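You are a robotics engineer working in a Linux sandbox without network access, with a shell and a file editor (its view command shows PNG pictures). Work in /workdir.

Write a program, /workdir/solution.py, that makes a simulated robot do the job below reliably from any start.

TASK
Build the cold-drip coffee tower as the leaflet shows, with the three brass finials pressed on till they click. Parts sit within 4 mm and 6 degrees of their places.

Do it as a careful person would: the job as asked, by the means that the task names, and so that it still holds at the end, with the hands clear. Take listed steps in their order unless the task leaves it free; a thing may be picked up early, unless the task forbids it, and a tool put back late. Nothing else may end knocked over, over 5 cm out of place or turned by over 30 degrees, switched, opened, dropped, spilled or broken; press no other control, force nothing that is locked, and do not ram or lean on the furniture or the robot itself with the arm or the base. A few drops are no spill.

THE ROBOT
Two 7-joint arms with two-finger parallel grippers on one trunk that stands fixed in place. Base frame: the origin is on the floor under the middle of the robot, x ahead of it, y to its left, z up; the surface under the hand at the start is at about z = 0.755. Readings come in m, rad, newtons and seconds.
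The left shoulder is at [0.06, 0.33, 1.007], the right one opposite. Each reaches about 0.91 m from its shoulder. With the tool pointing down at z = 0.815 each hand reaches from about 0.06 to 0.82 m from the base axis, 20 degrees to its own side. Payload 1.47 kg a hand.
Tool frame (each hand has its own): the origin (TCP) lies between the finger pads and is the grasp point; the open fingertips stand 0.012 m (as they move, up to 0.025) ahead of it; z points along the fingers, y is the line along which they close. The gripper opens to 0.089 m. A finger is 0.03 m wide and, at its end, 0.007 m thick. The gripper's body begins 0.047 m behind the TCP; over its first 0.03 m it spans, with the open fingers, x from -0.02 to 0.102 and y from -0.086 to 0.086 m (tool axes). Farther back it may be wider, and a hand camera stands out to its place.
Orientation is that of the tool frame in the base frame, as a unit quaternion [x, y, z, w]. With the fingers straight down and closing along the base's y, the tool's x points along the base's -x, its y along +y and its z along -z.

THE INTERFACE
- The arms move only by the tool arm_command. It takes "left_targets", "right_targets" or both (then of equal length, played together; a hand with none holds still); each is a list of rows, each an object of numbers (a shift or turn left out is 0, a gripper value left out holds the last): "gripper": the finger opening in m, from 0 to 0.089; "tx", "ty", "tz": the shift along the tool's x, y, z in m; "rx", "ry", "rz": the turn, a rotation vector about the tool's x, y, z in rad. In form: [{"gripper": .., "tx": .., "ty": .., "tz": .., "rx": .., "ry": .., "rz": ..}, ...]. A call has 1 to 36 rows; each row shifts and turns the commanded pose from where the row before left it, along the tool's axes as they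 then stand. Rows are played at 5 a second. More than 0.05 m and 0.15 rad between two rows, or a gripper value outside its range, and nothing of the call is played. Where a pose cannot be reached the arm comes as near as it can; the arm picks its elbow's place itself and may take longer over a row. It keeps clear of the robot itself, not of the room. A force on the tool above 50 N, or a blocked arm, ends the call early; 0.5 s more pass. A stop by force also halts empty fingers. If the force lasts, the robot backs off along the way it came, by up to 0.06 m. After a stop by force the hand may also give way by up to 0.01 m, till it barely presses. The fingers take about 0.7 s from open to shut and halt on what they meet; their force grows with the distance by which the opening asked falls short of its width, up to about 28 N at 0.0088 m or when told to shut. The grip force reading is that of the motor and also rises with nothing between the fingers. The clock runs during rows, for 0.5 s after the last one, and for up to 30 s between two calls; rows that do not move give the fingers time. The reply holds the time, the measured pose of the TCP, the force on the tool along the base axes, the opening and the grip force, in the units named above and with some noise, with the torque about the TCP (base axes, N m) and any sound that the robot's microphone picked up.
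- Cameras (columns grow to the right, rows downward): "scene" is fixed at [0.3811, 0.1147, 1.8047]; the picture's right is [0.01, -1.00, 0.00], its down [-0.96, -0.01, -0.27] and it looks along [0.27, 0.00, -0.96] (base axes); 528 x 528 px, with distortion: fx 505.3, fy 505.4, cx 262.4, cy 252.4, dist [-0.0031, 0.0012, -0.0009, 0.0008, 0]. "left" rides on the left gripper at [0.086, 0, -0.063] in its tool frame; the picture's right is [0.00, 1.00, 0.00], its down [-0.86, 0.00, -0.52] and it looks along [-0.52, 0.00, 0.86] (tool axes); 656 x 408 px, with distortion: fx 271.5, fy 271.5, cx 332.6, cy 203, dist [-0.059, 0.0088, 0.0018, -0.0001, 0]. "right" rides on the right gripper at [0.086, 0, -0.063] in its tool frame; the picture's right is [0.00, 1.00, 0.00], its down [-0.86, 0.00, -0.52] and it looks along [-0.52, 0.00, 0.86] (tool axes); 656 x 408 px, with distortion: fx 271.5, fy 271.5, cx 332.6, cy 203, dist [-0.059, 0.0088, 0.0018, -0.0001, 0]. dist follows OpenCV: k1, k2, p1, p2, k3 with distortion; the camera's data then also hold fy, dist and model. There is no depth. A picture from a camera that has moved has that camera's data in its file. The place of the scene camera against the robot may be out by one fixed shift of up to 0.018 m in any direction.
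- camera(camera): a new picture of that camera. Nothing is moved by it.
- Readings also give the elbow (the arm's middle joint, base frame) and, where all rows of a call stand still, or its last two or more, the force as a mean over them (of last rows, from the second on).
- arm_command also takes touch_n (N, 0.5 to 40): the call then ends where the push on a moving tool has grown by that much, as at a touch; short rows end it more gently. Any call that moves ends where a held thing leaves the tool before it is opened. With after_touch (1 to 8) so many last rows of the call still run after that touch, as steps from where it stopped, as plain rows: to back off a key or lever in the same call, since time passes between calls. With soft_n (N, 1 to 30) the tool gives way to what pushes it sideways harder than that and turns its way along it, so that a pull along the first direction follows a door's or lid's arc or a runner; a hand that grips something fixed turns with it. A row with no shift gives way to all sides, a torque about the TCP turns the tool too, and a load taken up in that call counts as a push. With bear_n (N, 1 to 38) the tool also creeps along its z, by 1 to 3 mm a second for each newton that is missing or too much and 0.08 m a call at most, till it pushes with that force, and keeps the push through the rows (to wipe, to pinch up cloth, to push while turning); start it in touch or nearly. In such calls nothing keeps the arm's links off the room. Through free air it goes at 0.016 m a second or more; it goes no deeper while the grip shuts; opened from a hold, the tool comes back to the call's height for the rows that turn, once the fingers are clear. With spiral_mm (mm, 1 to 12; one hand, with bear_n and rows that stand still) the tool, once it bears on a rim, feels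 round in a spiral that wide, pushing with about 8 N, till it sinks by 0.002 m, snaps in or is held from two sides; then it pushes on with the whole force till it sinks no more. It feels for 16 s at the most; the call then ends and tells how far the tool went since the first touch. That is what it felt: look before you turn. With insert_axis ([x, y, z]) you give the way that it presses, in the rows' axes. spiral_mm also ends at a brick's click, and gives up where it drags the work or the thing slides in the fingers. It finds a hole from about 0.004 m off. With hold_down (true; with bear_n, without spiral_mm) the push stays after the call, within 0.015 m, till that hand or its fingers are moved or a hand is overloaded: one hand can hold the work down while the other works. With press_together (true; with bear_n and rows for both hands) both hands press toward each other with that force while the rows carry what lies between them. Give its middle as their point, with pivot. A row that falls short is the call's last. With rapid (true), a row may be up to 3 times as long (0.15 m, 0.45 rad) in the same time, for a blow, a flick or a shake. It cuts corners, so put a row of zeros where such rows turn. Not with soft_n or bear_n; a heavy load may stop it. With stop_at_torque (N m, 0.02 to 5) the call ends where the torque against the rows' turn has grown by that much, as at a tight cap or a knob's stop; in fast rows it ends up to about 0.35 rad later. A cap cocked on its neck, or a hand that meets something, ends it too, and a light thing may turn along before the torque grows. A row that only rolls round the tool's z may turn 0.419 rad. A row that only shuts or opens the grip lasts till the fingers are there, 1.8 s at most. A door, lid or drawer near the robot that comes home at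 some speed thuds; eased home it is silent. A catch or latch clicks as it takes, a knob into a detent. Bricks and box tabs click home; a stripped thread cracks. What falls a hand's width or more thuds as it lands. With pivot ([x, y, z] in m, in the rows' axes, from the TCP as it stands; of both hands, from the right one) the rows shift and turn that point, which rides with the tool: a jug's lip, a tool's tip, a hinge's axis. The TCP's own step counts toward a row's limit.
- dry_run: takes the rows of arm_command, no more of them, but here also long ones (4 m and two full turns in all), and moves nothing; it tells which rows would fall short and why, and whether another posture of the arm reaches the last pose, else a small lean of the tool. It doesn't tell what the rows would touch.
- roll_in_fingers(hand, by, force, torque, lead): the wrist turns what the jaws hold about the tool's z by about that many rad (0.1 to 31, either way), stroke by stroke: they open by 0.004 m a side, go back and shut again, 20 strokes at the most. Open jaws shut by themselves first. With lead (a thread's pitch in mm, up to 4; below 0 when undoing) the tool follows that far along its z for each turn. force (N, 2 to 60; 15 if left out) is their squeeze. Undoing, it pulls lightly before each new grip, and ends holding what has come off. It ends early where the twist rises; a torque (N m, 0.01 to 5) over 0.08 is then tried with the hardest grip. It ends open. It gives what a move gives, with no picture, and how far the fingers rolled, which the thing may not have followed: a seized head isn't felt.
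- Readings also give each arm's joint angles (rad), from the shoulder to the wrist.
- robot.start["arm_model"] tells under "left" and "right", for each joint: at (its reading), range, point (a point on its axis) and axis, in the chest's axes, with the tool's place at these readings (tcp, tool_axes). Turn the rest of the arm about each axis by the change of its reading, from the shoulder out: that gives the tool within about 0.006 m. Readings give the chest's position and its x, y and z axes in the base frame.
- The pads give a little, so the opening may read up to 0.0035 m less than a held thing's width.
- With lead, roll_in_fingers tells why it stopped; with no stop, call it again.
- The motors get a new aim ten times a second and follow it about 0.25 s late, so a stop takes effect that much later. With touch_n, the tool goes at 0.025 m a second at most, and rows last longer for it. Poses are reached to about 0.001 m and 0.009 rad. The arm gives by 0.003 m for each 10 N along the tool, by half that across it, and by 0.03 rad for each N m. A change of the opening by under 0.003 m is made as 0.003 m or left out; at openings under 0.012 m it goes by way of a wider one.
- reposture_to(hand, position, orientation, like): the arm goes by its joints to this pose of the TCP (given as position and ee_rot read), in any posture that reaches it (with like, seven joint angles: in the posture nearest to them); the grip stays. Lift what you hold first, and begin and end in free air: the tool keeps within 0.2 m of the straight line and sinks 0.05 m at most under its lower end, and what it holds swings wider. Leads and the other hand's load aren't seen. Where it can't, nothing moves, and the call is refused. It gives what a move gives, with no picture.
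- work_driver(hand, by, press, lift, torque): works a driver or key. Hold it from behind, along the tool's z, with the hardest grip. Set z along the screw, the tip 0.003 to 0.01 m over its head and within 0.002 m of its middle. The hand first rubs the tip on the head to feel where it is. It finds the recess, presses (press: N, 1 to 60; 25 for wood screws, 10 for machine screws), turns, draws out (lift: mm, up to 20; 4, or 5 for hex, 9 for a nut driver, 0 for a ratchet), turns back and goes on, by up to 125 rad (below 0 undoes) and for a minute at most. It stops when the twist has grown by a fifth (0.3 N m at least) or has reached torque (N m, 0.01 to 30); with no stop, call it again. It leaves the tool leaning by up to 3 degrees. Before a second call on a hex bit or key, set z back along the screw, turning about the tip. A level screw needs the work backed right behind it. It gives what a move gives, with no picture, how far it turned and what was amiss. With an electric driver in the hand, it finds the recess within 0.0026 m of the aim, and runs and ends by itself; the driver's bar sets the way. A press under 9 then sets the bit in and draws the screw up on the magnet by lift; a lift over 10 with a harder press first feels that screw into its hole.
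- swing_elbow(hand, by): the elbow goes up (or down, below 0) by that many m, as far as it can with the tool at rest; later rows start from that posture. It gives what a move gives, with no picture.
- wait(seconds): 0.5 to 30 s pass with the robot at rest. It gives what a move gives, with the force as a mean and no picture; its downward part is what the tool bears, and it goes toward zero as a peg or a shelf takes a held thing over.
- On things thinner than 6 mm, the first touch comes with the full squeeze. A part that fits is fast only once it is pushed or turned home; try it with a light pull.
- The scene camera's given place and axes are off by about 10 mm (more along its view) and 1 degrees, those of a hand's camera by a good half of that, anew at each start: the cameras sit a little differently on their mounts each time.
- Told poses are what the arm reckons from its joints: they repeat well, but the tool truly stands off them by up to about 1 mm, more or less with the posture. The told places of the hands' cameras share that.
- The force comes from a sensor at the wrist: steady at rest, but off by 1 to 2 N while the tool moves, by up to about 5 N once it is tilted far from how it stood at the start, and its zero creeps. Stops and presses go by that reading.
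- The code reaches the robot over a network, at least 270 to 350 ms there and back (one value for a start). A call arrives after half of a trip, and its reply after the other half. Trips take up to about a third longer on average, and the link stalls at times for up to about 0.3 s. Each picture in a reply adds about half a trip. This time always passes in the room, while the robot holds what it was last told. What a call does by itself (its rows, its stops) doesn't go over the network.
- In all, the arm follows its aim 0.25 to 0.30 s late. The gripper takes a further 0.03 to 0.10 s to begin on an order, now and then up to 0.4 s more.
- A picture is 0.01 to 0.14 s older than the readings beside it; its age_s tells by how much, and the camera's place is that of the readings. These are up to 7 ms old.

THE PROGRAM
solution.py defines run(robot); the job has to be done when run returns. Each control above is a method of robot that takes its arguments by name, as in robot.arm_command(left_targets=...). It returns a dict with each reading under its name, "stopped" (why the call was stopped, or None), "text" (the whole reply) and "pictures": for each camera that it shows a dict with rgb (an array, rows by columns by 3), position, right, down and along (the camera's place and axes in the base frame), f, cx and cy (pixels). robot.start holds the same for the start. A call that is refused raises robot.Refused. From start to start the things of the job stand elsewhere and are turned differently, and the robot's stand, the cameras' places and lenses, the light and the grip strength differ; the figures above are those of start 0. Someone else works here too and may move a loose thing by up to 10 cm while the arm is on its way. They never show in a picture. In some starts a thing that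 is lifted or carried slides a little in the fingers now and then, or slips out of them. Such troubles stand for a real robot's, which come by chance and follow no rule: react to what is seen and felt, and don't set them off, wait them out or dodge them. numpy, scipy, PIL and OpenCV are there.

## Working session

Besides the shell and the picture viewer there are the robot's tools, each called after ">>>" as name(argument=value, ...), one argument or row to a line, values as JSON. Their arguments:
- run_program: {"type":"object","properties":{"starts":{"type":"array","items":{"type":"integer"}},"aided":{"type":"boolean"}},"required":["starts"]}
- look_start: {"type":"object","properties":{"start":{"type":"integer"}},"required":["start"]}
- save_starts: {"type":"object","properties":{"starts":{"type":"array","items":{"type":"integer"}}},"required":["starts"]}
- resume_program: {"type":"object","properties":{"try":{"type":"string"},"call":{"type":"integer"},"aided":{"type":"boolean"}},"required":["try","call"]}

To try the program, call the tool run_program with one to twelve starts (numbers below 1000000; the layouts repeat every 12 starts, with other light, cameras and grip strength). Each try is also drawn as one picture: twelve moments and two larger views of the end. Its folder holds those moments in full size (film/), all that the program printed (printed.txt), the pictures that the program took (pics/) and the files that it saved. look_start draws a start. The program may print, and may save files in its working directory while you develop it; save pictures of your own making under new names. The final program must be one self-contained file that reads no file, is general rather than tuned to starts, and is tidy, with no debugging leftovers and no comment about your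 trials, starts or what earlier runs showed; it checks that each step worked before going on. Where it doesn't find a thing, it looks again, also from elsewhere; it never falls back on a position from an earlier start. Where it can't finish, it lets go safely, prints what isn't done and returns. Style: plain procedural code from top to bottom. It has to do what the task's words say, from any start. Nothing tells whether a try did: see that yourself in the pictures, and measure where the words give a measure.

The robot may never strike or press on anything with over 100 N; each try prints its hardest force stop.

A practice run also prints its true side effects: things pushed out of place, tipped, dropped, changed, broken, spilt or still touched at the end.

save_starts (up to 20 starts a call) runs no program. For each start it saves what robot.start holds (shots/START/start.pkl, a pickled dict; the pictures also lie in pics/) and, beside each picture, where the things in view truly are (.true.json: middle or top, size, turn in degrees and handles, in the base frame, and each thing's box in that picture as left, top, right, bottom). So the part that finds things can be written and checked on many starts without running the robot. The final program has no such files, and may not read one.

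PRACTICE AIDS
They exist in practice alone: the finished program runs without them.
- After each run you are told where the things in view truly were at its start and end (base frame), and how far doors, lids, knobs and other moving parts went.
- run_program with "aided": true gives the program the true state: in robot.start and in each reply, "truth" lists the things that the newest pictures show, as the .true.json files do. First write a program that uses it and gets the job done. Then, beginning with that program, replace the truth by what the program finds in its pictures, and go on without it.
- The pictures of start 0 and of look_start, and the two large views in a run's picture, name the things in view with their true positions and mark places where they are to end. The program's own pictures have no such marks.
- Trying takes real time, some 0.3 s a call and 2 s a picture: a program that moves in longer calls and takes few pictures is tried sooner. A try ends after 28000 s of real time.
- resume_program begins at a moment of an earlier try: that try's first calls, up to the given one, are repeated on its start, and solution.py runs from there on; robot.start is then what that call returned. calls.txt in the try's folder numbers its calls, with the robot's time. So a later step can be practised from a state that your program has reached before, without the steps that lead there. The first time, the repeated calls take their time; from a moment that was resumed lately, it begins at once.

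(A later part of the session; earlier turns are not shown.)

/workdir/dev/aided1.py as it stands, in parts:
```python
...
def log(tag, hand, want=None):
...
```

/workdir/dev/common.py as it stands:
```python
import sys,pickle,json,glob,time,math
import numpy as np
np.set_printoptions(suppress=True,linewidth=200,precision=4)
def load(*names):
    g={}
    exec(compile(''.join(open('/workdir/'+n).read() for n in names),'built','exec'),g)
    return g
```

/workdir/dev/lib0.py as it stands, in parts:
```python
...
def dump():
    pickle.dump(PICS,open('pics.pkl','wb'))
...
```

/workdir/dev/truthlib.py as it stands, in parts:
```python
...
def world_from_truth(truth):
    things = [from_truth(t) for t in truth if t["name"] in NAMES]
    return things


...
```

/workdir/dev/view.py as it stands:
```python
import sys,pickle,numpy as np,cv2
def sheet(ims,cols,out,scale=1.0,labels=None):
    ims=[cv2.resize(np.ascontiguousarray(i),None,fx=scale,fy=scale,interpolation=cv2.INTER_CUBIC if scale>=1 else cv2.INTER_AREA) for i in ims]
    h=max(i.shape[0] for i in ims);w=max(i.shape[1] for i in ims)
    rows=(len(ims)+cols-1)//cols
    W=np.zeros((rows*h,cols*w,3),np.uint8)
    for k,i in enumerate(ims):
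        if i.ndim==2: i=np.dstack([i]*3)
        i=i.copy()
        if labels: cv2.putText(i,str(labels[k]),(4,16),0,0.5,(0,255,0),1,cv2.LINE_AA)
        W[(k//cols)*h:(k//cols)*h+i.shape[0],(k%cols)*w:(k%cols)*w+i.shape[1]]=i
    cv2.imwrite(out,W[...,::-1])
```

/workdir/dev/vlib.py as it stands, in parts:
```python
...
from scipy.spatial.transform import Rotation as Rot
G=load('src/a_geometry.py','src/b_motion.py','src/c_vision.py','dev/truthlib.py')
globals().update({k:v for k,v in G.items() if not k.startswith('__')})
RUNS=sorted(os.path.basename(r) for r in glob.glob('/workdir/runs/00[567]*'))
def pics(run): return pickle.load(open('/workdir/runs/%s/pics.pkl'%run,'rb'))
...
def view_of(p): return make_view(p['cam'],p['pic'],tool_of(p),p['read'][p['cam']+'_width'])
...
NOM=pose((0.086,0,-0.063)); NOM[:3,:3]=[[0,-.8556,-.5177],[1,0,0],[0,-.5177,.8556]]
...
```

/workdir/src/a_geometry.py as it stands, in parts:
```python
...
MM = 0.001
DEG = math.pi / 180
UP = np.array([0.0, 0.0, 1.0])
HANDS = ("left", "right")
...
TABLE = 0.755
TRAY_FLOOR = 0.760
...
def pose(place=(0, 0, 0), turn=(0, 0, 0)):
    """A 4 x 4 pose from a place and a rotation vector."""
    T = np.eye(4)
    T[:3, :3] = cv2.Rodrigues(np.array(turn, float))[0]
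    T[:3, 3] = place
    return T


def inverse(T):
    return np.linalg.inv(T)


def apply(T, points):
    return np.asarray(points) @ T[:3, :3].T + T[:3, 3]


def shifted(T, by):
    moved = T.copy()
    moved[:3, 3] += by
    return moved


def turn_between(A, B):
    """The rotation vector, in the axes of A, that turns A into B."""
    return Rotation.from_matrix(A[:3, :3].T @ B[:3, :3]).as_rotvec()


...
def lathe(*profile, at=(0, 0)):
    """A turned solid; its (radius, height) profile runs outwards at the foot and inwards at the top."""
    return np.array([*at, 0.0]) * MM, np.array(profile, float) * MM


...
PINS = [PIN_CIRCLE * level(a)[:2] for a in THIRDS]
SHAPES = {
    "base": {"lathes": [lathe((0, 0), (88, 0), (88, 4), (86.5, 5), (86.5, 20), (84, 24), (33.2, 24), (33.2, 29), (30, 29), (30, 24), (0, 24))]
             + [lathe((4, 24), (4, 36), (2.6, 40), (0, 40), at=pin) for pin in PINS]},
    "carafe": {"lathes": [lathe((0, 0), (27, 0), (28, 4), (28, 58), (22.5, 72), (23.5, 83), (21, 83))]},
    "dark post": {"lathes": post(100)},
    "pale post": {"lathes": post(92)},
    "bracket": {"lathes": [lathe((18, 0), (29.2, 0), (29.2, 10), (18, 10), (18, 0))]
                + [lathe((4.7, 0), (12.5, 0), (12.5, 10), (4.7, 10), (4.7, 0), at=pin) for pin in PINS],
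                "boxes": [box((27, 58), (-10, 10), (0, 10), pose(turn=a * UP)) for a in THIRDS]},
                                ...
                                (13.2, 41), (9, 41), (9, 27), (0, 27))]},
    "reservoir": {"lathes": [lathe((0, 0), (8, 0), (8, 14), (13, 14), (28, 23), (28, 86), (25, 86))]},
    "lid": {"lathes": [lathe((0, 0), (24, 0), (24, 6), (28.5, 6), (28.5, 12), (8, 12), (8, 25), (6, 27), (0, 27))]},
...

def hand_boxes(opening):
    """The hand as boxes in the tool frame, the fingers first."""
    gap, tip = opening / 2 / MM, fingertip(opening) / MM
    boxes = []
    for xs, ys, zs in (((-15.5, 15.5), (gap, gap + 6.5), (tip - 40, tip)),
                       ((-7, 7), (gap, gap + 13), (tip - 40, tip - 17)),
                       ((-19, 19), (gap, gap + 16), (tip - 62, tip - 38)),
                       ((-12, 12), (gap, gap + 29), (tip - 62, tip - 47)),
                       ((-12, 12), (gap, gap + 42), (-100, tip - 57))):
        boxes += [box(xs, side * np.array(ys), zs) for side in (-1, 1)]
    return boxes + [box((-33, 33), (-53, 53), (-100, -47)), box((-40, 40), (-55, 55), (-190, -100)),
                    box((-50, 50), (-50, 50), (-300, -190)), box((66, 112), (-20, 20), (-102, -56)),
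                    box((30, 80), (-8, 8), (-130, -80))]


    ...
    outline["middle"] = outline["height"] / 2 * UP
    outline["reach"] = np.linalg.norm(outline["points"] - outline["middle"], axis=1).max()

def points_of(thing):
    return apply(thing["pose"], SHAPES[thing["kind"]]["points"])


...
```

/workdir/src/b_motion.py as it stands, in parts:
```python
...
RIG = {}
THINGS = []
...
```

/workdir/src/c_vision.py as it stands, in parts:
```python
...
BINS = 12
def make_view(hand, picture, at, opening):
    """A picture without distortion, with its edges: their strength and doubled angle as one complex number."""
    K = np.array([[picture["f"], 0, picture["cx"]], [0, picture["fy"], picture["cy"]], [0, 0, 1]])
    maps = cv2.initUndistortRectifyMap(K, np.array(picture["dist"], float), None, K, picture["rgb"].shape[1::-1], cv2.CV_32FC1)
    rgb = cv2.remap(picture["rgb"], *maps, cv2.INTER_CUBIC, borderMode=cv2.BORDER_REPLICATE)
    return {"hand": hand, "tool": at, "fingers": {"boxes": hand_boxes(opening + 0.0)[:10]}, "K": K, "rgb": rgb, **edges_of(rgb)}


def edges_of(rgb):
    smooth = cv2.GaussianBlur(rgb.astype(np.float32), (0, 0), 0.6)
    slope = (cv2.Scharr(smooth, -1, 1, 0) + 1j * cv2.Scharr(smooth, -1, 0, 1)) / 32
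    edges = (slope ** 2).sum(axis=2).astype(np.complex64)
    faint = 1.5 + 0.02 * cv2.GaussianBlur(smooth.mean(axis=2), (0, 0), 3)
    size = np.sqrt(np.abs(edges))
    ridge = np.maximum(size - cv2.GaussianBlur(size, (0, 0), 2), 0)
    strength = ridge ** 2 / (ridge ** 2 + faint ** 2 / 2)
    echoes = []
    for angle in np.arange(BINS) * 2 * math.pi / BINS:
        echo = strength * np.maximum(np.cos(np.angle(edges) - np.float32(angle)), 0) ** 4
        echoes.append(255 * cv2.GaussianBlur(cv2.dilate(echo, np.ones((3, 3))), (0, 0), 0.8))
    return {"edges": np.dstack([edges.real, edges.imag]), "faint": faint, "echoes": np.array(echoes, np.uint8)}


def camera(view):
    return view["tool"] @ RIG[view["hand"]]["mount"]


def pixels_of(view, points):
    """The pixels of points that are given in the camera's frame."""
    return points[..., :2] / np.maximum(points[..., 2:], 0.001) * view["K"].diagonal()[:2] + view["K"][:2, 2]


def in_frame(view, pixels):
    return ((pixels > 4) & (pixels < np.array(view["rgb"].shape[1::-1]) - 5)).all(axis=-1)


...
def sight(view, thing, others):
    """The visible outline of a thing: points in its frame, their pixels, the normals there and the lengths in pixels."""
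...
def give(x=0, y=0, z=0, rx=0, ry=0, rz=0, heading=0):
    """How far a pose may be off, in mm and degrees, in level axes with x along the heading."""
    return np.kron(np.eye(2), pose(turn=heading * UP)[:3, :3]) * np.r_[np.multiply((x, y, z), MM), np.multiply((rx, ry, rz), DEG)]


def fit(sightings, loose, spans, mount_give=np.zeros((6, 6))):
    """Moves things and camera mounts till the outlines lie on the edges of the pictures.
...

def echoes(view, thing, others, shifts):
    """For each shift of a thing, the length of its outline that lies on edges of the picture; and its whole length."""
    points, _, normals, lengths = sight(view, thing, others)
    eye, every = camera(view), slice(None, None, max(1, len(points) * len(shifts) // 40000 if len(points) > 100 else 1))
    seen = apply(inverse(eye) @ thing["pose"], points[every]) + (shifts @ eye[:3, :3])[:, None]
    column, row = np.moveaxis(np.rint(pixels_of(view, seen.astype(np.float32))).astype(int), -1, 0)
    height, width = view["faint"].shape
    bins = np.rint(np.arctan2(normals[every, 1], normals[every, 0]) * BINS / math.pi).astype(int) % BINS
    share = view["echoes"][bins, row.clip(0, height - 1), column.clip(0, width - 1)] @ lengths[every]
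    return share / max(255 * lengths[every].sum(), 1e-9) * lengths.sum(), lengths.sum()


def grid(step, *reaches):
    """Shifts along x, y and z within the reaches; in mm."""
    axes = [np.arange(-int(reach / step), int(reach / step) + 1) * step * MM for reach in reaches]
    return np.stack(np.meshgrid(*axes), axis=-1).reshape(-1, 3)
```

```bash
cd /workdir && python - <<'E'
s=open('/workdir/src/c_vision.py').read()
i=s.index('def echoes(view')
s=s[:i].rstrip()+'\n'
s=s.replace('''    return {"edges": np.dstack([edges.real, edges.imag]), "faint": faint, "echoes": np.array(echoes, np.uint8)}''',
'''    red, green, blue = np.log(smooth + 8).transpose(2, 0, 1)
    return {"edges": np.dstack([edges.real, edges.imag]), "faint": faint, "echoes": np.array(echoes, np.uint8),
            "tones": np.dstack([red - blue, 2 * green - red - blue])}''')
s=s.replace('hand_boxes(opening + 0.0)','hand_boxes(opening)')
open('/workdir/src/c_vision.py','w').write(s)
E
cat > src/d_find.py <<'E'


# ---------------------------------------------------------------- finding things

# Lowest and highest warmth, log(r / b), and yellowness, log(g * g / r / b).
WOOD, BRASS, WHITE = ((0.25, -0.14), (1.1, 0.1)), ((0.4, 0.24), (3, 2)), ((-0.06, -0.09), (0.45, 0.13))
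COLOURS = {"base": WOOD, "bracket": WOOD, "lid": WOOD, "dark post": WOOD, "finial": BRASS, "nozzle": BRASS,
           "filter": WHITE, "chamber": WHITE, "holder": WHITE, "leaflet": WHITE, "pale post": ((0.5, 0.1), (1.2, 0.33)),
           "carafe": ((0.4, -0.25), (3, 0.35)), "reservoir": ((-1, -0.12), (0.06, 0.15))}
# The tilts, in degrees, at which a part comes to rest on its side or its head.
FALLEN = {"carafe": (90, 100), "dark post": (90,), "pale post": (90,), "chamber": (90, 180), "filter": (104,),
          "finial": (90,), "nozzle": (41, 66, 114, 180), "reservoir": (49, 90, 180), "lid": (148,)}
CLUTTER = 0.25


def grid(step, *reaches):
    """Shifts along x, y and z within the reaches; in mm."""
    axes = [np.arange(-int(reach / step), int(reach / step) + 1) * step * MM for reach in reaches]
    return np.stack(np.meshgrid(*axes), axis=-1).reshape(-1, 3)


def spots(view, thing, points, shifts):
    """Rows and columns of a thing's points for each shift of it, and which of them are in the picture."""
    eye = camera(view)
    seen = apply(inverse(eye) @ thing["pose"], points).astype(np.float32) + (shifts @ eye[:3, :3]).astype(np.float32)[:, None]
    column, row = (pixels_of(view, seen) + 0.5).astype(np.int32).transpose(2, 0, 1)
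    inside = (row >= 0) & (row < view["faint"].shape[0]) & (column >= 0) & (column < view["faint"].shape[1])
    return row * inside, column * inside, inside


def outline_match(views, thing, others, shifts=np.zeros((1, 3)), most=1000):
    """For each shift of a thing: how many pixels of its outline lie on edges, and how many are in view."""
    matched, shown = np.zeros(len(shifts)), np.full(len(shifts), 1e-6)
    for view in views:
        points, _, normals, lengths = sight(view, thing, others)
        every = 1 + len(points) // most
        rows, columns, inside = spots(view, thing, points[::every], shifts)
        bins = np.rint(np.arctan2(normals[::every, 1], normals[::every, 0]) * BINS / math.pi).astype(int) % BINS
        matched += (view["echoes"][bins, rows, columns] * inside) @ lengths[::every] * every / 255
        shown += inside @ lengths[::every] * every
    return matched, shown


def colour_match(views, thing, shifts=np.zeros((1, 3))):
    """For each shift of a thing: the share of it that has its colour in the pictures."""
    low, high = COLOURS[thing["kind"]]
    matched, shown = np.zeros(len(shifts)), np.full(len(shifts), 1e-6)
    for view in views:
        rows, columns, inside = spots(view, thing, SHAPES[thing["kind"]]["probes"], shifts)
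        tones = view["tones"][rows, columns]
        matched += (((tones > low) & (tones < high)).all(axis=2) & inside).sum(axis=1)
        shown += inside.sum(axis=1)
    return matched / shown


def middle_of(thing):
    return apply(thing["pose"], SHAPES[thing["kind"]]["middle"])


def showing(views, thing):
    return [view for view in views if in_frame(view, pixels_of(view, apply(inverse(camera(view)), middle_of(thing))))]


def resting(kind, over, tilt=0.0, yaw=0.0):
    """A thing with its middle over a point of its support."""
    T = pose(turn=yaw * UP) @ pose(turn=(0, tilt, 0))
    T[:3, 3] = over - apply(T, SHAPES[kind]["middle"]) * (1, 1, 0) - apply(T, SHAPES[kind]["points"])[:, 2].min() * UP
    return {"kind": kind, "pose": T}


def rests(kind, fallen):
    """The tilts and yaws in which to look for a thing."""
    if fallen:
        count = max(12, int(SHAPES[kind]["reach"] / 0.0012))
        return [(tilt * DEG, yaw) for tilt in FALLEN.get(kind, ())
                for yaw in np.linspace(0, 2 * math.pi, 1 if tilt == 180 else count, endpoint=False)]
    return [(0, yaw * DEG) for yaw in {"base": (0,), "bracket": range(0, 120, 10), "leaflet": range(-9, 10, 3)}.get(kind, (0,))]


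def guesses(kind, views, centre, reaches, fallen):
    """Coarse poses in which a thing fits the pictures, the best first."""
    shifts, found = grid(4, 24, 24, 0), []
    for tile in centre * (1, 1, 0) + grid(50, *reaches, 0) + (TABLE + TRAY_FLOOR) / 2 * UP:
        near = showing(views, resting(kind, tile))
        for tilt, yaw in rests(kind, fallen) if near else ():
            thing = resting(kind, tile, tilt, yaw)
            colour = colour_match(near, thing, shifts)
            wanted = shifts[colour > 0.3]
            if len(wanted):
                matched, shown = outline_match(near, thing, (), wanted, 50)
                merit = (matched - CLUTTER * shown) / np.sqrt(shown) * np.minimum(colour[colour > 0.3], 0.7)
                for _ in range(2):
                    found.append((merit.max(), {"kind": kind, "pose": shifted(thing["pose"], wanted[merit.argmax()])}))
                    merit[np.linalg.norm(wanted - wanted[merit.argmax()], axis=1) < 0.018] = -math.inf
    return [thing for merit, thing in sorted(found, key=lambda pair: -pair[0]) if merit > 0]


def tilt_of(thing):
    return math.acos(min(1, max(-1, thing["pose"][2, 2])))


def home_in(thing, views, others, reach, turns=(0,), rise=0):
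    """Moves a thing to where it fits best, within a reach and a rise in mm and some turns about the vertical."""
    shifts, best = grid(max(1, reach / 12), reach, reach, 0), (-math.inf,)
    shifts = np.vstack([shifts + up * MM * UP for up in {-rise, 0, rise}])
    for turn in turns:
        about = middle_of(thing)
        turned = {"kind": thing["kind"], "pose": pose(about, turn * DEG * UP) @ shifted(thing["pose"], -about)}
        matched, shown = outline_match(views, turned, [other for other in others if other is not thing], shifts, 150)
        merit = matched - CLUTTER * shown
        best = max(best, (merit.max(), shifted(turned["pose"], shifts[merit.argmax()])), key=lambda pair: pair[0])
    thing["pose"] = best[1]


def agreement(thing, views, others):
    """From 0 to 1: how well a thing, as it stands, agrees with the pictures."""
    matched, shown = outline_match(views, thing, others)
    return float(matched[0] / (shown[0] + 40) * min(1, 0.3 + colour_match(showing(views, thing), thing)[0]))


def candidates(kind, views, centre, reaches, fallen, others, count):
    """The best few poses of a thing, each fitted and judged."""
    found = []
    for thing in guesses(kind, views, centre, reaches, fallen):
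        if len(found) == count:
            break
        if all(np.linalg.norm(middle_of(thing) - middle_of(other)) > 0.012
               or thing["pose"][:3, 2] @ other["pose"][:3, 2] < 0.9 for other in found):
            near, lean = showing(views, thing), 5 if fallen else 0
            turns = range(0, 120, 3) if kind == "base" else (-4, 0, 4) if fallen or kind == "bracket" else (0,)
            home_in(thing, near, others, 4, turns, 2.5)
            fit([(view, thing, others) for view in near], [(thing, give(3, 3, 2, lean, lean, 5))], (3, 2, 2))
            thing["agreement"] = agreement(thing, views, others)
            found.append(thing)
    return found


# The outline of an open finger in the tool frame: straight pieces, in mm.
FINGER = (((15.5, 51.6, -2), (15.5, 51.5, 9)), ((15.5, 50.3, 9.9), (15.5, 47, 9.7)),
          ((11, 44.5, 10.6), (-11, 44.5, 10.6)), ((-14.7, 44.5, 6), (-14.8, 44.5, -22)))
MOUNT_GIVE = give(5, 5, 8, 0.4, 0.4, 0.3)


def sight_fingers(views):
    """Sets a camera's mount by the open fingers, which alone stay dark in all its views; returns that sighting."""
    rgb = np.max([view["rgb"] for view in views], axis=0)
    view = {**views[0], "tool": np.eye(4), "rgb": rgb, **edges_of(rgb)}
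    pieces = [np.linspace(*(np.array(piece) * (1, side, 1) * MM), 12) for piece in FINGER for side in (-1, 1)]
    fingers = {"pose": np.eye(4), "wires": (np.vstack(pieces), np.vstack([np.gradient(piece, axis=0) for piece in pieces]))}
    mount = RIG[view["hand"]]["mount"]
    shifts = grid(1, 18, 18, 28) @ mount[:3, :3].T
    matched, shown = outline_match([view], fingers, (), shifts, 50)
    RIG[view["hand"]]["mount"] = shifted(mount, -shifts[(matched - CLUTTER * shown).argmax()])
    fit([(view, fingers, ())] * 3, [], (5, 4, 3, 3, 2, 2), MOUNT_GIVE)
    return view, fingers, ()
E
python - <<'E'
s=open('/workdir/src/a_geometry.py').read()
s=s.replace('''    outline["reach"] =''','''    inner = outline["points"] if name == "bracket" else outline["middle"] + 0.8 * (outline["points"] - outline["middle"])
    outline["probes"] = np.random.default_rng(0).choice(inner, 30)
    outline["reach"] =''')
open('/workdir/src/a_geometry.py','w').write(s)
E
sed -i "s#'src/c_vision.py',#'src/c_vision.py','src/d_find.py',#" dev/vlib.py
cat > dev/v5.py <<'E'
from vlib import *
for run in sys.argv[1:]:
    P=pics(run); V=[view_of(p) for p in P[:9] if p['cam']!='scene']
    for h in HANDS: RIG[h]={'mount':NOM.copy()}
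    for h in HANDS: sight_fingers([v for v in V if v['hand']==h])
    W=world_from_truth(P[2]['truth'])
    print(run)
    for kind,n,fallen in [('base',1,0),('bracket',2,0),('dark post',3,0),('pale post',3,0),('carafe',1,0),('chamber',1,0),('reservoir',1,0),('filter',1,0),('lid',1,0),('finial',3,0),('holder',1,0),('nozzle',1,0),('nozzle',1,1)]:
        t=time.time(); C=candidates(kind,V,np.array([.6,.03,0]),(250,650),fallen,(),n+4)
        s=''
        for c in C:
            w=min(W,key=lambda w:np.linalg.norm(w['centre'][:2]-middle_of(c)[:2])); d=(c['pose'][:3,3]-w['pose'][:3,3])*1000
            s+=' | %.2f %s'%(c['agreement'],('OK%s'%d.round(1) if w['kind']==kind else w['kind'][:6]) if np.linalg.norm(d[:2])<22 else middle_of(c)[:2].round(2))
        print('%-9s %4.1fs'%(kind,time.time()-t),s,flush=True)
E
python dev/v5.py 007_start6 007_start10
```

```text
007_start6
base       3.4s  | 0.79 OK[-0.9 -0.1  0.2]
bracket   33.4s  | 0.66 OK[-0.2 -0.1 -0.2] | 0.63 OK[-0.6 -1.  -0. ] | 0.21 [ 0.78 -0.62] | 0.07 [0.77 0.57] | 0.12 [ 0.77 -0.57] | 0.25 [ 0.78 -0.59]
dark post  1.2s  | 0.68 OK[ 2.3  0.4 -6. ] | 0.82 OK[-0.3 -0.1  0.7] | 0.77 OK[-0.6 -0.5  0.6] | 0.23 [ 0.85 -0.57] | 0.25 [ 0.4  -0.04] | 0.21 [0.4  0.04] | 0.24 [ 0.37 -0.28]
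pale post  0.4s  | 0.75 OK[-0.7 -0.6  0.2] | 0.69 OK[-0.8 -0.9  0.2] | 0.05 OK[-7.  -7.  -2.5] | 0.17 OK[ 9.1 18.8 -5.1]
carafe     1.2s  | 0.62 OK[-0.3  0.3 -0.9] | 0.39 [ 0.85 -0.6 ] | 0.32 [ 0.83 -0.56] | 0.27 base | 0.08 [ 0.82 -0.05]
chamber    1.1s  | 0.47 OK[-1.1 -0.   0.1] | 0.24 [ 0.74 -0.5 ] | 0.30 [ 0.34 -0.31] | 0.28 [ 0.83 -0.6 ] | 0.14 [0.76 0.56]
reservoir  0.5s  | 0.59 OK[-0.1  0.  -0.1] | 0.06 [0.75 0.56] | 0.17 [0.75 0.54] | 0.16 [ 0.32 -0.63] | 0.13 [0.74 0.51]
filter     1.1s  | 0.65 OK[-0.3 -0.1  0.6] | 0.21 [ 0.34 -0.64] | 0.14 [0.33 0.65] | 0.34 [ 0.84 -0.61] | 0.27 bracke
lid        1.4s  | 0.73 OK[ 0.1  1.8 -0.3] | 0.47 bracke | 0.44 bracke | 0.38 carafe | 0.40 base
finial     0.6s  | 0.75 OK[-0.3  0.9  0.6] | 0.74 [ 0.63 -0.21] | 0.70 [ 0.63 -0.26] | 0.29 nozzle | 0.16 [0.78 0.45] | 0.23 [0.79 0.48] | 0.22 nozzle
holder     1.0s  | 0.56 [ 0.57 -0.2 ] | 0.25 [ 0.75 -0.52] | 0.31 [ 0.76 -0.54] | 0.24 [ 0.82 -0.57] | 0.00 [0.77 0.6 ]
nozzle     0.5s  | 0.64 OK[0.5 1.4 0.1]
nozzle    24.0s  | 0.54 OK[-1.   2.2 46.7] | 0.42 OK[  6.  -13.8   7. ] | 0.44 OK[ -9.4 -11.7   4.5] | 0.42 OK[-15.4   2.6   3.5] | 0.39 OK[-4.7 17.7  1.5]
007_start10
base       3.9s  | 0.75 OK[1.  1.2 0.2] | 0.05 [ 0.82 -0.64] | 0.22 [ 0.65 -0.63] | 0.11 [ 0.77 -0.6 ] | 0.05 [ 0.79 -0.63]
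bracket   33.7s  | 0.62 OK[0.1 1.4 0.6] | 0.62 OK[0.3 1.4 1.2] | 0.04 [0.73 0.6 ] | 0.04 [ 0.73 -0.64] | 0.21 [ 0.77 -0.55] | 0.07 [0.73 0.57]
dark post  1.3s  | 0.77 OK[-0.   0.   0.4] | 0.72 OK[ 0.2  0.4 -0.3] | 0.63 OK[ 1.3  2.  -3. ] | 0.44 [ 0.87 -0.57] | 0.44 [ 0.86 -0.55] | 0.33 [ 0.85 -0.54] | 0.49 OK[11.3  9.  -5.3]
pale post  0.5s  | 0.75 OK[-0.  -0.1  0.9] | 0.58 OK[0.2 0.3 0.3] | 0.19 [0.76 0.48] | 0.11 [0.75 0.45] | 0.25 OK[ 7.  12.7 -5.3]
carafe     1.2s  | 0.71 OK[-0.1 -1.4 -0.2] | 0.45 [ 0.86 -0.59] | 0.39 [ 0.85 -0.57] | 0.31 [ 0.83 -0.57] | 0.19 [ 0.78 -0.03]
chamber    1.2s  | 0.53 OK[ 0.2 -1.7 -0.1] | 0.29 [ 0.81 -0.56] | 0.11 [0.74 0.48] | 0.28 [ 0.76 -0.53] | 0.30 [ 0.75 -0.5 ]
reservoir  0.5s  | 0.60 OK[ 0.5 -1.9  0.2] | 0.00 [0.77 0.59] | 0.06 [0.74 0.47] | 0.15 [ 0.76 -0.53] | 0.23 [ 0.8  -0.55]
filter     1.2s  | 0.71 OK[-0.7 -1.1 -0.3] | 0.09 [0.35 0.63] | 0.09 [ 0.75 -0.47] | 0.28 [ 0.81 -0.56] | 0.32 bracke
lid        1.5s  | 0.71 OK[ 0.1 -0.6 -1.3] | 0.40 carafe | 0.46 bracke | 0.42 bracke | 0.41 base
finial     0.6s  | 0.80 [ 0.64 -0.21] | 0.78 [ 0.64 -0.16] | 0.77 OK[ 0.  -1.3  0.3] | 0.39 nozzle | 0.32 nozzle | 0.16 [0.78 0.52] | 0.00 [0.78 0.54]
holder     1.1s  | 0.62 [ 0.57 -0.16] | 0.08 [ 0.74 -0.44] | 0.00 [0.85 0.  ] | 0.31 [ 0.83 -0.56] | 0.29 [ 0.75 -0.48]
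nozzle     0.5s  | 0.29 OK[ 8.1  4.2 11.2]
nozzle    24.3s  | 0.60 OK[17.6 -2.1 38.8] | 0.38 OK[-19.5   1.1  13.6] | 0.40 OK[13.6 10.9 40. ] | 0.39 [ 0.49 -0.13] | 0.39 OK[ 14.8 -11.9  39.9]
```

```bash
cd /workdir && python - <<'E'
s=open('/workdir/src/a_geometry.py').read()
s=s.replace('''    "bracket": {"lathes": [lathe((18, 0), (29.2, 0), (29.2, 10), (18, 10), (18, 0))]
''','''    "hub": {"lathes": [HUB]},
    "bracket": {"lathes": [HUB]
''')
s=s.replace('''SHAPES = {''','''HUB = lathe((18, 0), (29.2, 0), (29.2, 10), (18, 10), (18, 0))
SHAPES = {''')
s=s.replace('if name == "bracket" else outline["middle"] + 0.8','if name in ("bracket", "hub") else outline["middle"] + 0.8')
open('/workdir/src/a_geometry.py','w').write(s)
s=open('/workdir/src/d_find.py').read()
s=s.replace('"bracket": WOOD, "lid"','"bracket": WOOD, "hub": WOOD, "lid"')
s=s.replace('''{"base": (0,), "bracket": range(0, 120, 10), "leaflet": range(-9, 10, 3)}.get(kind, (0,))]''','''(range(-9, 10, 3) if kind == "leaflet" else (0,))]''')
s=s.replace('''        for tilt, yaw in rests(kind, fallen) if near else ():
''','''        if len(near) < min(2, len(views)) or colour_match(near, resting(kind, tile, fallen * 90 * DEG), shifts).max() < 0.2:
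            continue
        for tilt, yaw in rests(kind, fallen):
''')
s=s.replace('''    for thing in guesses(kind, views, centre, reaches, fallen):
''','''    for thing in guesses("hub" if kind == "bracket" else kind, views, centre, reaches, fallen):
        thing["kind"] = kind
''')
s=s.replace('''turns = range(0, 120, 3) if kind == "base" else (-4, 0, 4) if fallen or kind == "bracket" else (0,)''','''turns = range(0, 120, 4) if kind in ("base", "bracket") else (-4, 0, 4) if fallen else (0,)''')
s+='''

def collides(thing, others):
    """Whether a thing would stand in one of the others."""
    tree = cKDTree(apply(thing["pose"], SHAPES[thing["kind"]]["probes"]))
    return any(np.linalg.norm(middle_of(thing) - middle_of(other)) < min(SHAPES[t["kind"]]["radius"] for t in (thing, other)) * 0.5 + 0.01
               or tree.query(points_of(other))[0].min() < 0.002 for other in others)


def recognise(views, wanted, centre, reaches, fallen):
    """Adds to THINGS those of the wanted kinds that the views show; returns the kinds that are still missing."""
    found, missing = [], list(wanted)
    for kind in dict.fromkeys(wanted):
        found += candidates(kind, views, centre, reaches, fallen, THINGS, wanted.count(kind) + 3)
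    for thing in sorted(found, key=lambda thing: -thing["agreement"]):
        if thing["kind"] in missing and thing["agreement"] > 0.4 and not collides(thing, THINGS):
            missing.remove(thing["kind"])
            THINGS.append(thing)
    return missing
'''
open('/workdir/src/d_find.py','w').write(s)
E
cat > dev/v6.py <<'E'
from vlib import *
ALL=['base']+['bracket']*2+['dark post','pale post','finial']*3+['carafe','chamber','reservoir','filter','lid','holder','nozzle']
for run in sys.argv[2:] or RUNS[1+int(sys.argv[1])::2]:
    t0=time.time()
    P=pics(run); V=[view_of(p) for p in P[:9] if p['cam']!='scene']
    for h in HANDS: RIG[h]={'mount':NOM.copy()}
    F=[sight_fingers([v for v in V if v['hand']==h]) for h in HANDS]
    W=world_from_truth(P[2]['truth']); THINGS.clear()
    miss=recognise(V,ALL,np.array([.6,.03,0]),(250,650),False)
    t1=time.time()
    if 'nozzle' in miss: miss=[m for m in miss if m!='nozzle']+recognise(V,['nozzle'],np.array([.6,.03,0]),(250,650),True)
    fit(F*3+[(v,t,THINGS) for t in THINGS for v in V],[(t,give(3,3,2,0,0,3)) for t in THINGS],(3,3,2,2,2),MOUNT_GIVE)
    s=''
    for c in sorted(THINGS,key=lambda t:ALL.index(t['kind'])):
        w=min(W,key=lambda w:np.linalg.norm(w['centre'][:2]-middle_of(c)[:2])); d=(c['pose'][:3,3]-w['pose'][:3,3])*1000
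        if w['tilt']>5: d=(middle_of(c)-w['centre'])*1000
        yaw=(turn_between(w['pose'],c['pose'])[2]/DEG+60)%120-60 if c['kind'] in('base','bracket') else tilt_of(c)/DEG
        a=agreement(c,V,THINGS)
        if c['kind'] in('base','nozzle') or a<.5 or (w['kind']==c['kind'] and 1.6<np.abs(d).max()<22): s+=' | %s %.2f %s %.1f'%(c['kind'],a,d.round(1),yaw)
    print(run,'%.0f+%.0fs'%(t1-t0,time.time()-t1),miss,s,flush=True)
    pickle.dump((THINGS,{h:RIG[h]['mount'] for h in HANDS}),open('/tmp/sv_%s.pkl'%run,'wb'))
E
export OMP_NUM_THREADS=1 OPENBLAS_NUM_THREADS=1; python dev/v6.py 0 > /tmp/o0 & python dev/v6.py 1 > /tmp/o1; wait; cat /tmp/o0 /tmp/o1
```

```text
006_start0 18+1s ['dark post', 'pale post']  | base 0.76 [-0.6  0.1 -0.1] -0.6 | lid 0.74 [-0.9  1.4 -2.3] 0.0 | nozzle 0.59 [-2.4  0.7 -0. ] 0.0
006_start4 20+1s []  | base 0.83 [-0.4  0.5  0.3] 0.3 | pale post 0.48 [0.8 0.7 0.2] 0.0 | chamber 0.49 [ 0.2  0.1 -1. ] 0.0 | nozzle 0.69 [ 0.5 -0.  -0.4] 0.0
007_start10 20+9s ['dark post', 'pale post']  | base 0.78 [1.6 0.4 0.3] -0.3 | bracket 0.64 [ 1.4  1.8 -0.5] 0.5 | carafe 0.73 [ 0.4 -1.6 -1. ] 0.0 | chamber 0.55 [ 0.7 -1.7 -0.7] 0.0 | reservoir 0.61 [ 0.8 -1.9 -0.1] 0.0 | nozzle 0.62 [-0.9 -0.7 -0.6] 112.4
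007_start14 20+1s []  | base 0.77 [ 0.1 -0.6  0.2] 0.1 | nozzle 0.67 [-0.  -0.8  1. ] 0.0
007_start16 20+1s []  | base 0.80 [-0.4 -0.9 -0.5] -0.2 | dark post 0.63 [ 0.5  0.1 -2.1] 0.0 | nozzle 0.68 [-0.1 -1.6  1.1] 0.0
007_start25 21+1s []  | base 0.74 [ 0.2  0.7 -0.9] -0.1 | carafe 0.66 [ 0.7  0.  -3. ] 0.0 | chamber 0.51 [ 1.5  1.4 -2.2] 0.0 | reservoir 0.44 [ 1.4  0.8 -1. ] 0.0 | lid 0.73 [ 0.6  0.8 -2.9] 0.0 | nozzle 0.62 [ 1.4  1.  -0.4] 0.0
007_start6 21+1s ['pale post']  | base 0.80 [-0.7 -0.2  0.1] -0.7 | dark post 0.75 [ 0.7  0.1 -2.9] 0.0 | nozzle 0.66 [0.5 0.5 0.7] 0.0
007_start8 21+1s []  | base 0.79 [-0.2  0.2  0.2] -0.2 | pale post 0.43 [-0.5 -0.7  1.3] 0.0 | chamber 0.46 [0.6 0.3 0.2] 0.0 | nozzle 0.58 [0.4 0.1 0.2] 0.0
006_start1 18+1s []  | base 0.76 [-0.4 -0.2 -0.4] -0.0 | chamber 0.55 [ 1.   1.8 -6.1] 0.0 | reservoir 0.56 [ 0.2  0.3 -1.7] 0.0 | nozzle 0.66 [ 0.   0.3 -2.2] 0.0
006_start5 19+1s []  | base 0.81 [-0.5  0.2 -0.6] 0.1 | nozzle 0.70 [ 0.2  0.3 -0.2] 0.0
007_start11 19+1s []  | base 0.82 [-0.4  0.1 -0. ] -0.6 | carafe 0.71 [-0.2  0.2 -1.8] 0.0 | nozzle 0.52 [-0.3  0.  -0.3] 0.0
007_start15 20+5s []  | base 0.76 [-0.6  0.3 -0.6] 0.3 | carafe 0.65 [-0.1  0.2 -1.7] 0.0 | chamber 0.46 [ 0.1  0.4 -0.6] 0.0 | nozzle 0.44 [-0.5  0.3 -1.4] 64.8
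007_start22 21+8s ['dark post', 'pale post']  | base 0.74 [-1.2  0.9 -0.1] -0.0 | bracket 0.63 [-2.1 -0.9  0.4] 0.5 | bracket 0.54 [-1.9 -0.4 -6.7] 0.4 | dark post 0.74 [-0.7 -0.3 -2.5] 0.0 | pale post 0.58 [-1.7 -0.8  0.4] 0.0 | chamber 0.49 [ 0.  -1.4 -0.2] 0.0 | nozzle 0.55 [-1.3 -0.2  0.3] 115.7
007_start3 21+1s []  | base 0.79 [0.5 0.4 0.1] 0.0 | pale post 0.67 [ 0.8 -0.6 -1.8] 0.0 | nozzle 0.43 [ 2.7  3.  -2.2] 0.0
007_start7 22+1s []  | base 0.79 [-0.1 -0.3 -0.1] 0.3 | reservoir 0.70 [ 0.8 -0.1 -2.1] 0.0 | nozzle 0.68 [ 0.5 -0.5  0.1] 0.0
007_start9 21+1s []  | base 0.83 [ 0.4  1.  -0.6] 0.6 | pale post 0.43 [0.4 1.7 1.3] 0.0 | chamber 0.50 [ 0.3  0.3 -0. ] 0.0 | nozzle 0.68 [ 0.7  0.2 -0.1] 0.0
```

```bash
cd /workdir && cat >> dev/vlib.py <<'E'
def plane(view,o,u,v,ur,vr,ppm=4,step=10):
    a=np.arange(ur[0],ur[1],1/ppm); b=np.arange(vr[1],vr[0],-1/ppm)
    pts=np.array(o)+(a[None,:,None]*np.array(u)+b[:,None,None]*np.array(v))/1000
    uv=pixels_of(view,apply(inverse(camera(view)),pts)).astype(np.float32)
    im=cv2.remap(view['rgb'],uv,None,cv2.INTER_CUBIC); g=im.copy()
    for t in range(-500,500,step):
        X=int((t-ur[0])*ppm); Y=int((vr[1]-t)*ppm)
        cv2.line(g,(X,0),(X,im.shape[0]),(0,200,0),1); cv2.line(g,(0,Y),(im.shape[1],Y),(0,200,0),1)
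    im=cv2.addWeighted(im,.75,g,.25,0)
    for t in range(-500,500,2*step):
        cv2.putText(im,str(t),(int((t-ur[0])*ppm)+2,im.shape[0]-4),0,.4,(0,0,255),1); cv2.putText(im,str(t),(2,int((vr[1]-t)*ppm)-2),0,.4,(0,0,255),1)
    return im
E
cat > dev/v7.py <<'E'
from vlib import *
M=pickle.load(open('dev/mounts.pkl','rb'))
run='007_start7'; P=pics(run)
for h in HANDS: RIG[h]={'mount':M[run][h]}
d={(p['cam'],p['tag']):p for p in P}
print([k for k in d if 'above' in k[1]])
ims=[plane(view_of(d['left','survey1']),(.6,.25,.763),(0,-1,0),(1,0,0),(-170,170),(-140,140),2.6),
plane(view_of(d['right','survey0']),(.6,-.345,.763),(0,-1,0),(1,0,0),(-170,170),(-140,140),2.6),
plane(view_of(d['left','survey0']),(.6,.25,.763),(0,-1,0),(1,0,0),(-170,170),(-140,140),2.6),
plane(view_of(d['right','survey1']),(.6,-.345,.763),(0,-1,0),(1,0,0),(-170,170),(-140,140),2.6)]
sheet(ims,2,'v/a.png')
E
python dev/v7.py; grep -n -E "^==|blocked" runs/007_start10/printed.txt | cut -c1-260 | tail -9; grep -h -E "press" runs/007_start6/printed.txt | cut -c1-150 | head -20
```

```text
[('right', '1 above'), ('left', '2 above'), ('left', '3 above'), ('left', '4 above'), ('right', '5 above'), ('right', '6 above'), ('right', '7 above'), ('left', '8 above'), ('left', '9 above'), ('left', '10 above'), ('left', '11 above'), ('right', '12 above'), ('right', '13 above'), ('right', '14 above'), ('right', '15 above'), ('right', '16 above'), ('right', '17 above')]
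140:== 10 pale post left cost 0.01 tilt 18 headings 6 -24 [0.731 0.521 0.76 ] [0.6375 0.0741 0.889 ]
154:== 11 bracket left cost 0.70 tilt 24 headings -58 -57 [0.5638 0.5114 0.76  ] [0.667 0.132 0.981]
169:== 12 finial left cost 1.12 tilt 24 headings -77 -16 [ 0.64  -0.107  0.76 ] [0.7319 0.1354 0.991 ]
171: 390.9 down      left  [ 0.6495 -0.1097  0.8519] err [10.2 -5.6 60.2] [0.04  0.032 0.012] F [0.2, 0.2, 0.4] M [0.01, 0.02, -0.04] w 0.0389 0.0 q [-0.05, 1.12, 1.03, 1.29, -0.8, 0.81, -0.42] {'stopped': 'stopped in row 10 (left hand): the arm was blocked (f
173: 394.9 lifted    left  [ 0.6495 -0.1107  0.8538]  F [0.3, 0.1, 1.0] M [0.03, 0.04, -0.05] w 0.0099 0.1 q [-0.04, 1.12, 1.02, 1.28, -0.78, 0.8, -0.44] {'stopped': 'stopped in row 6 (left hand): the arm was blocked (forearm on something outside); the command
198:stopped in row 6 (left hand): the arm was blocked (forearm on something outside); the commanded pose is now the measured one
199:== 12 finial left cost 1.12 tilt 24 headings -77 -16 [ 0.64  -0.107  0.76 ] [0.7319 0.1354 0.991 ]
226:== 13 finial left cost 1.46 tilt 30 headings -10 6 [ 0.6389 -0.157   0.76  ] [0.6316 0.1865 0.991 ]
255:== 14 finial right cost 0.77 tilt 24 headings -48 35 [ 0.6378 -0.207   0.76  ] [0.6375 0.0741 0.991 ]
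 410.4 press     right [0.7097 0.0885 1.0253] err [-0.6  0.2  2.4] [ 0.003  0.008 -0.004] F [0.5, 0.6, 4.2] M [-0.12, 0.06, -0.04] w 0.0188 23.4 q [1.
 412.1 press     right [0.7101 0.0885 1.0252] err [-0.2  0.2  2.3] [ 0.001  0.014 -0.003] F [0.0, 0.5, 7.5] M [-0.13, 0.06, -0.04] w 0.0188 24.4 q [1.
 413.8 press     right [0.7102 0.0884 1.0249] err [-0.1  0.1  2. ] [ 0.002  0.019 -0.003] F [-0.1, 0.5, 10.8] M [-0.1, 0.05, -0.03] w 0.0188 23.7 q [1
 415.5 press     right [0.7103 0.0885 1.0239] err [0.  0.2 1. ] [ 0.003  0.024 -0.003] F [-0.8, -0.2, 14.0] M [-0.1, 0.07, -0.01] w 0.0188 23.4 q [1.0
 463.4 press     left  [0.6262 0.1648 1.0252] err [ 1.2 -0.3  2.2] [0.004 0.007 0.   ] F [-0.4, -0.6, 5.6] M [0.08, 0.02, 0.1] w 0.0188 22.6 q [-1.8, 
 465.0 press     left  [0.6273 0.1648 1.0251] err [ 2.3 -0.3  2.1] [ 0.002  0.008 -0.   ] F [-1.0, -0.3, 12.1] M [0.02, 0.07, 0.06] w 0.0188 22.7 q [-
 466.7 press     left  [0.6281 0.1644 1.0249] err [ 3.1 -0.7  1.9] [ 0.003  0.015 -0.001] F [-1.3, 0.0, 17.3] M [0.03, 0.08, 0.05] w 0.0188 23.1 q [-1
 468.3 press     left  [0.6285 0.165  1.0235] err [ 3.5 -0.1  0.5] [ 0.002  0.021 -0.001] F [-1.8, -0.7, 20.7] M [-0.04, 0.01, 0.08] w 0.0188 22.1 q [
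 511.4 press     right [0.6051 0.0509 1.0231] err [0.  0.9 1. ] [-0.001  0.001  0.002] F [0.3, -0.3, 4.9] M [-0.11, 0.05, -0.01] w 0.0188 23.3 q [-0.0
 513.1 press     right [0.6051 0.0509 1.023 ] err [0.  0.9 0.9] [-0.003  0.009  0.003] F [0.5, -0.7, 9.2] M [-0.1, 0.07, 0.0] w 0.0188 23.2 q [-0.06, 
 514.8 press     right [0.6058 0.0512 1.023 ] err [0.7 1.2 0.9] [-0.002  0.012  0.003] F [-0.1, -0.6, 13.7] M [-0.12, 0.08, -0.01] w 0.0188 22.4 q [-0
 516.4 press     right [0.6062 0.052  1.0226] err [1.1 2.  0.5] [0.    0.019 0.003] F [-0.2, -0.5, 18.0] M [-0.12, 0.04, -0.03] w 0.0188 22.9 q [-0.07
 518.1 press     right [0.6062 0.0515 1.018 ] err [ 1.1  1.5 -4.1] [-0.004  0.018  0.003] F [-0.2, -1.1, 17.5] M [-0.15, 0.04, -0.03] w 0.0188 22.6 q 
 519.8 press     right [0.6064 0.0519 1.018 ] err [ 1.3  1.9 -4.1] [-0.002  0.02   0.003] F [-1.1, -1.5, 21.7] M [-0.2, 0.05, -0.04] w 0.0188 23.2 q [
 521.5 press     right [0.6067 0.0524 1.0181] err [ 1.6  2.4 -4. ] [-0.005  0.023  0.002] F [-1.8, -2.2, 26.3] M [-0.27, 0.08, -0.04] w 0.0188 23.2 q 
 523.1 press     right [0.6065 0.0526 1.018 ] err [ 1.4  2.6 -4.1] [-0.006  0.03   0.004] F [-1.9, -2.7, 30.8] M [-0.27, 0.07, -0.04] w 0.0188 23.3 q 
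 524.9 press     right [0.6067 0.0532 1.018 ] err [ 1.6  3.2 -4.1] [-0.009  0.033  0.003] F [-2.3, -3.4, 35.4] M [-0.32, 0.09, -0.04] w 0.0188 23.1 q 
 526.6 press     right [0.6066 0.0536 1.018 ] err [ 1.5  3.6 -4.1] [-0.01   0.039  0.001] F [-2.6, -4.0, 40.1] M [-0.39, 0.07, -0.05] w 0.0188 22.8 q 
```

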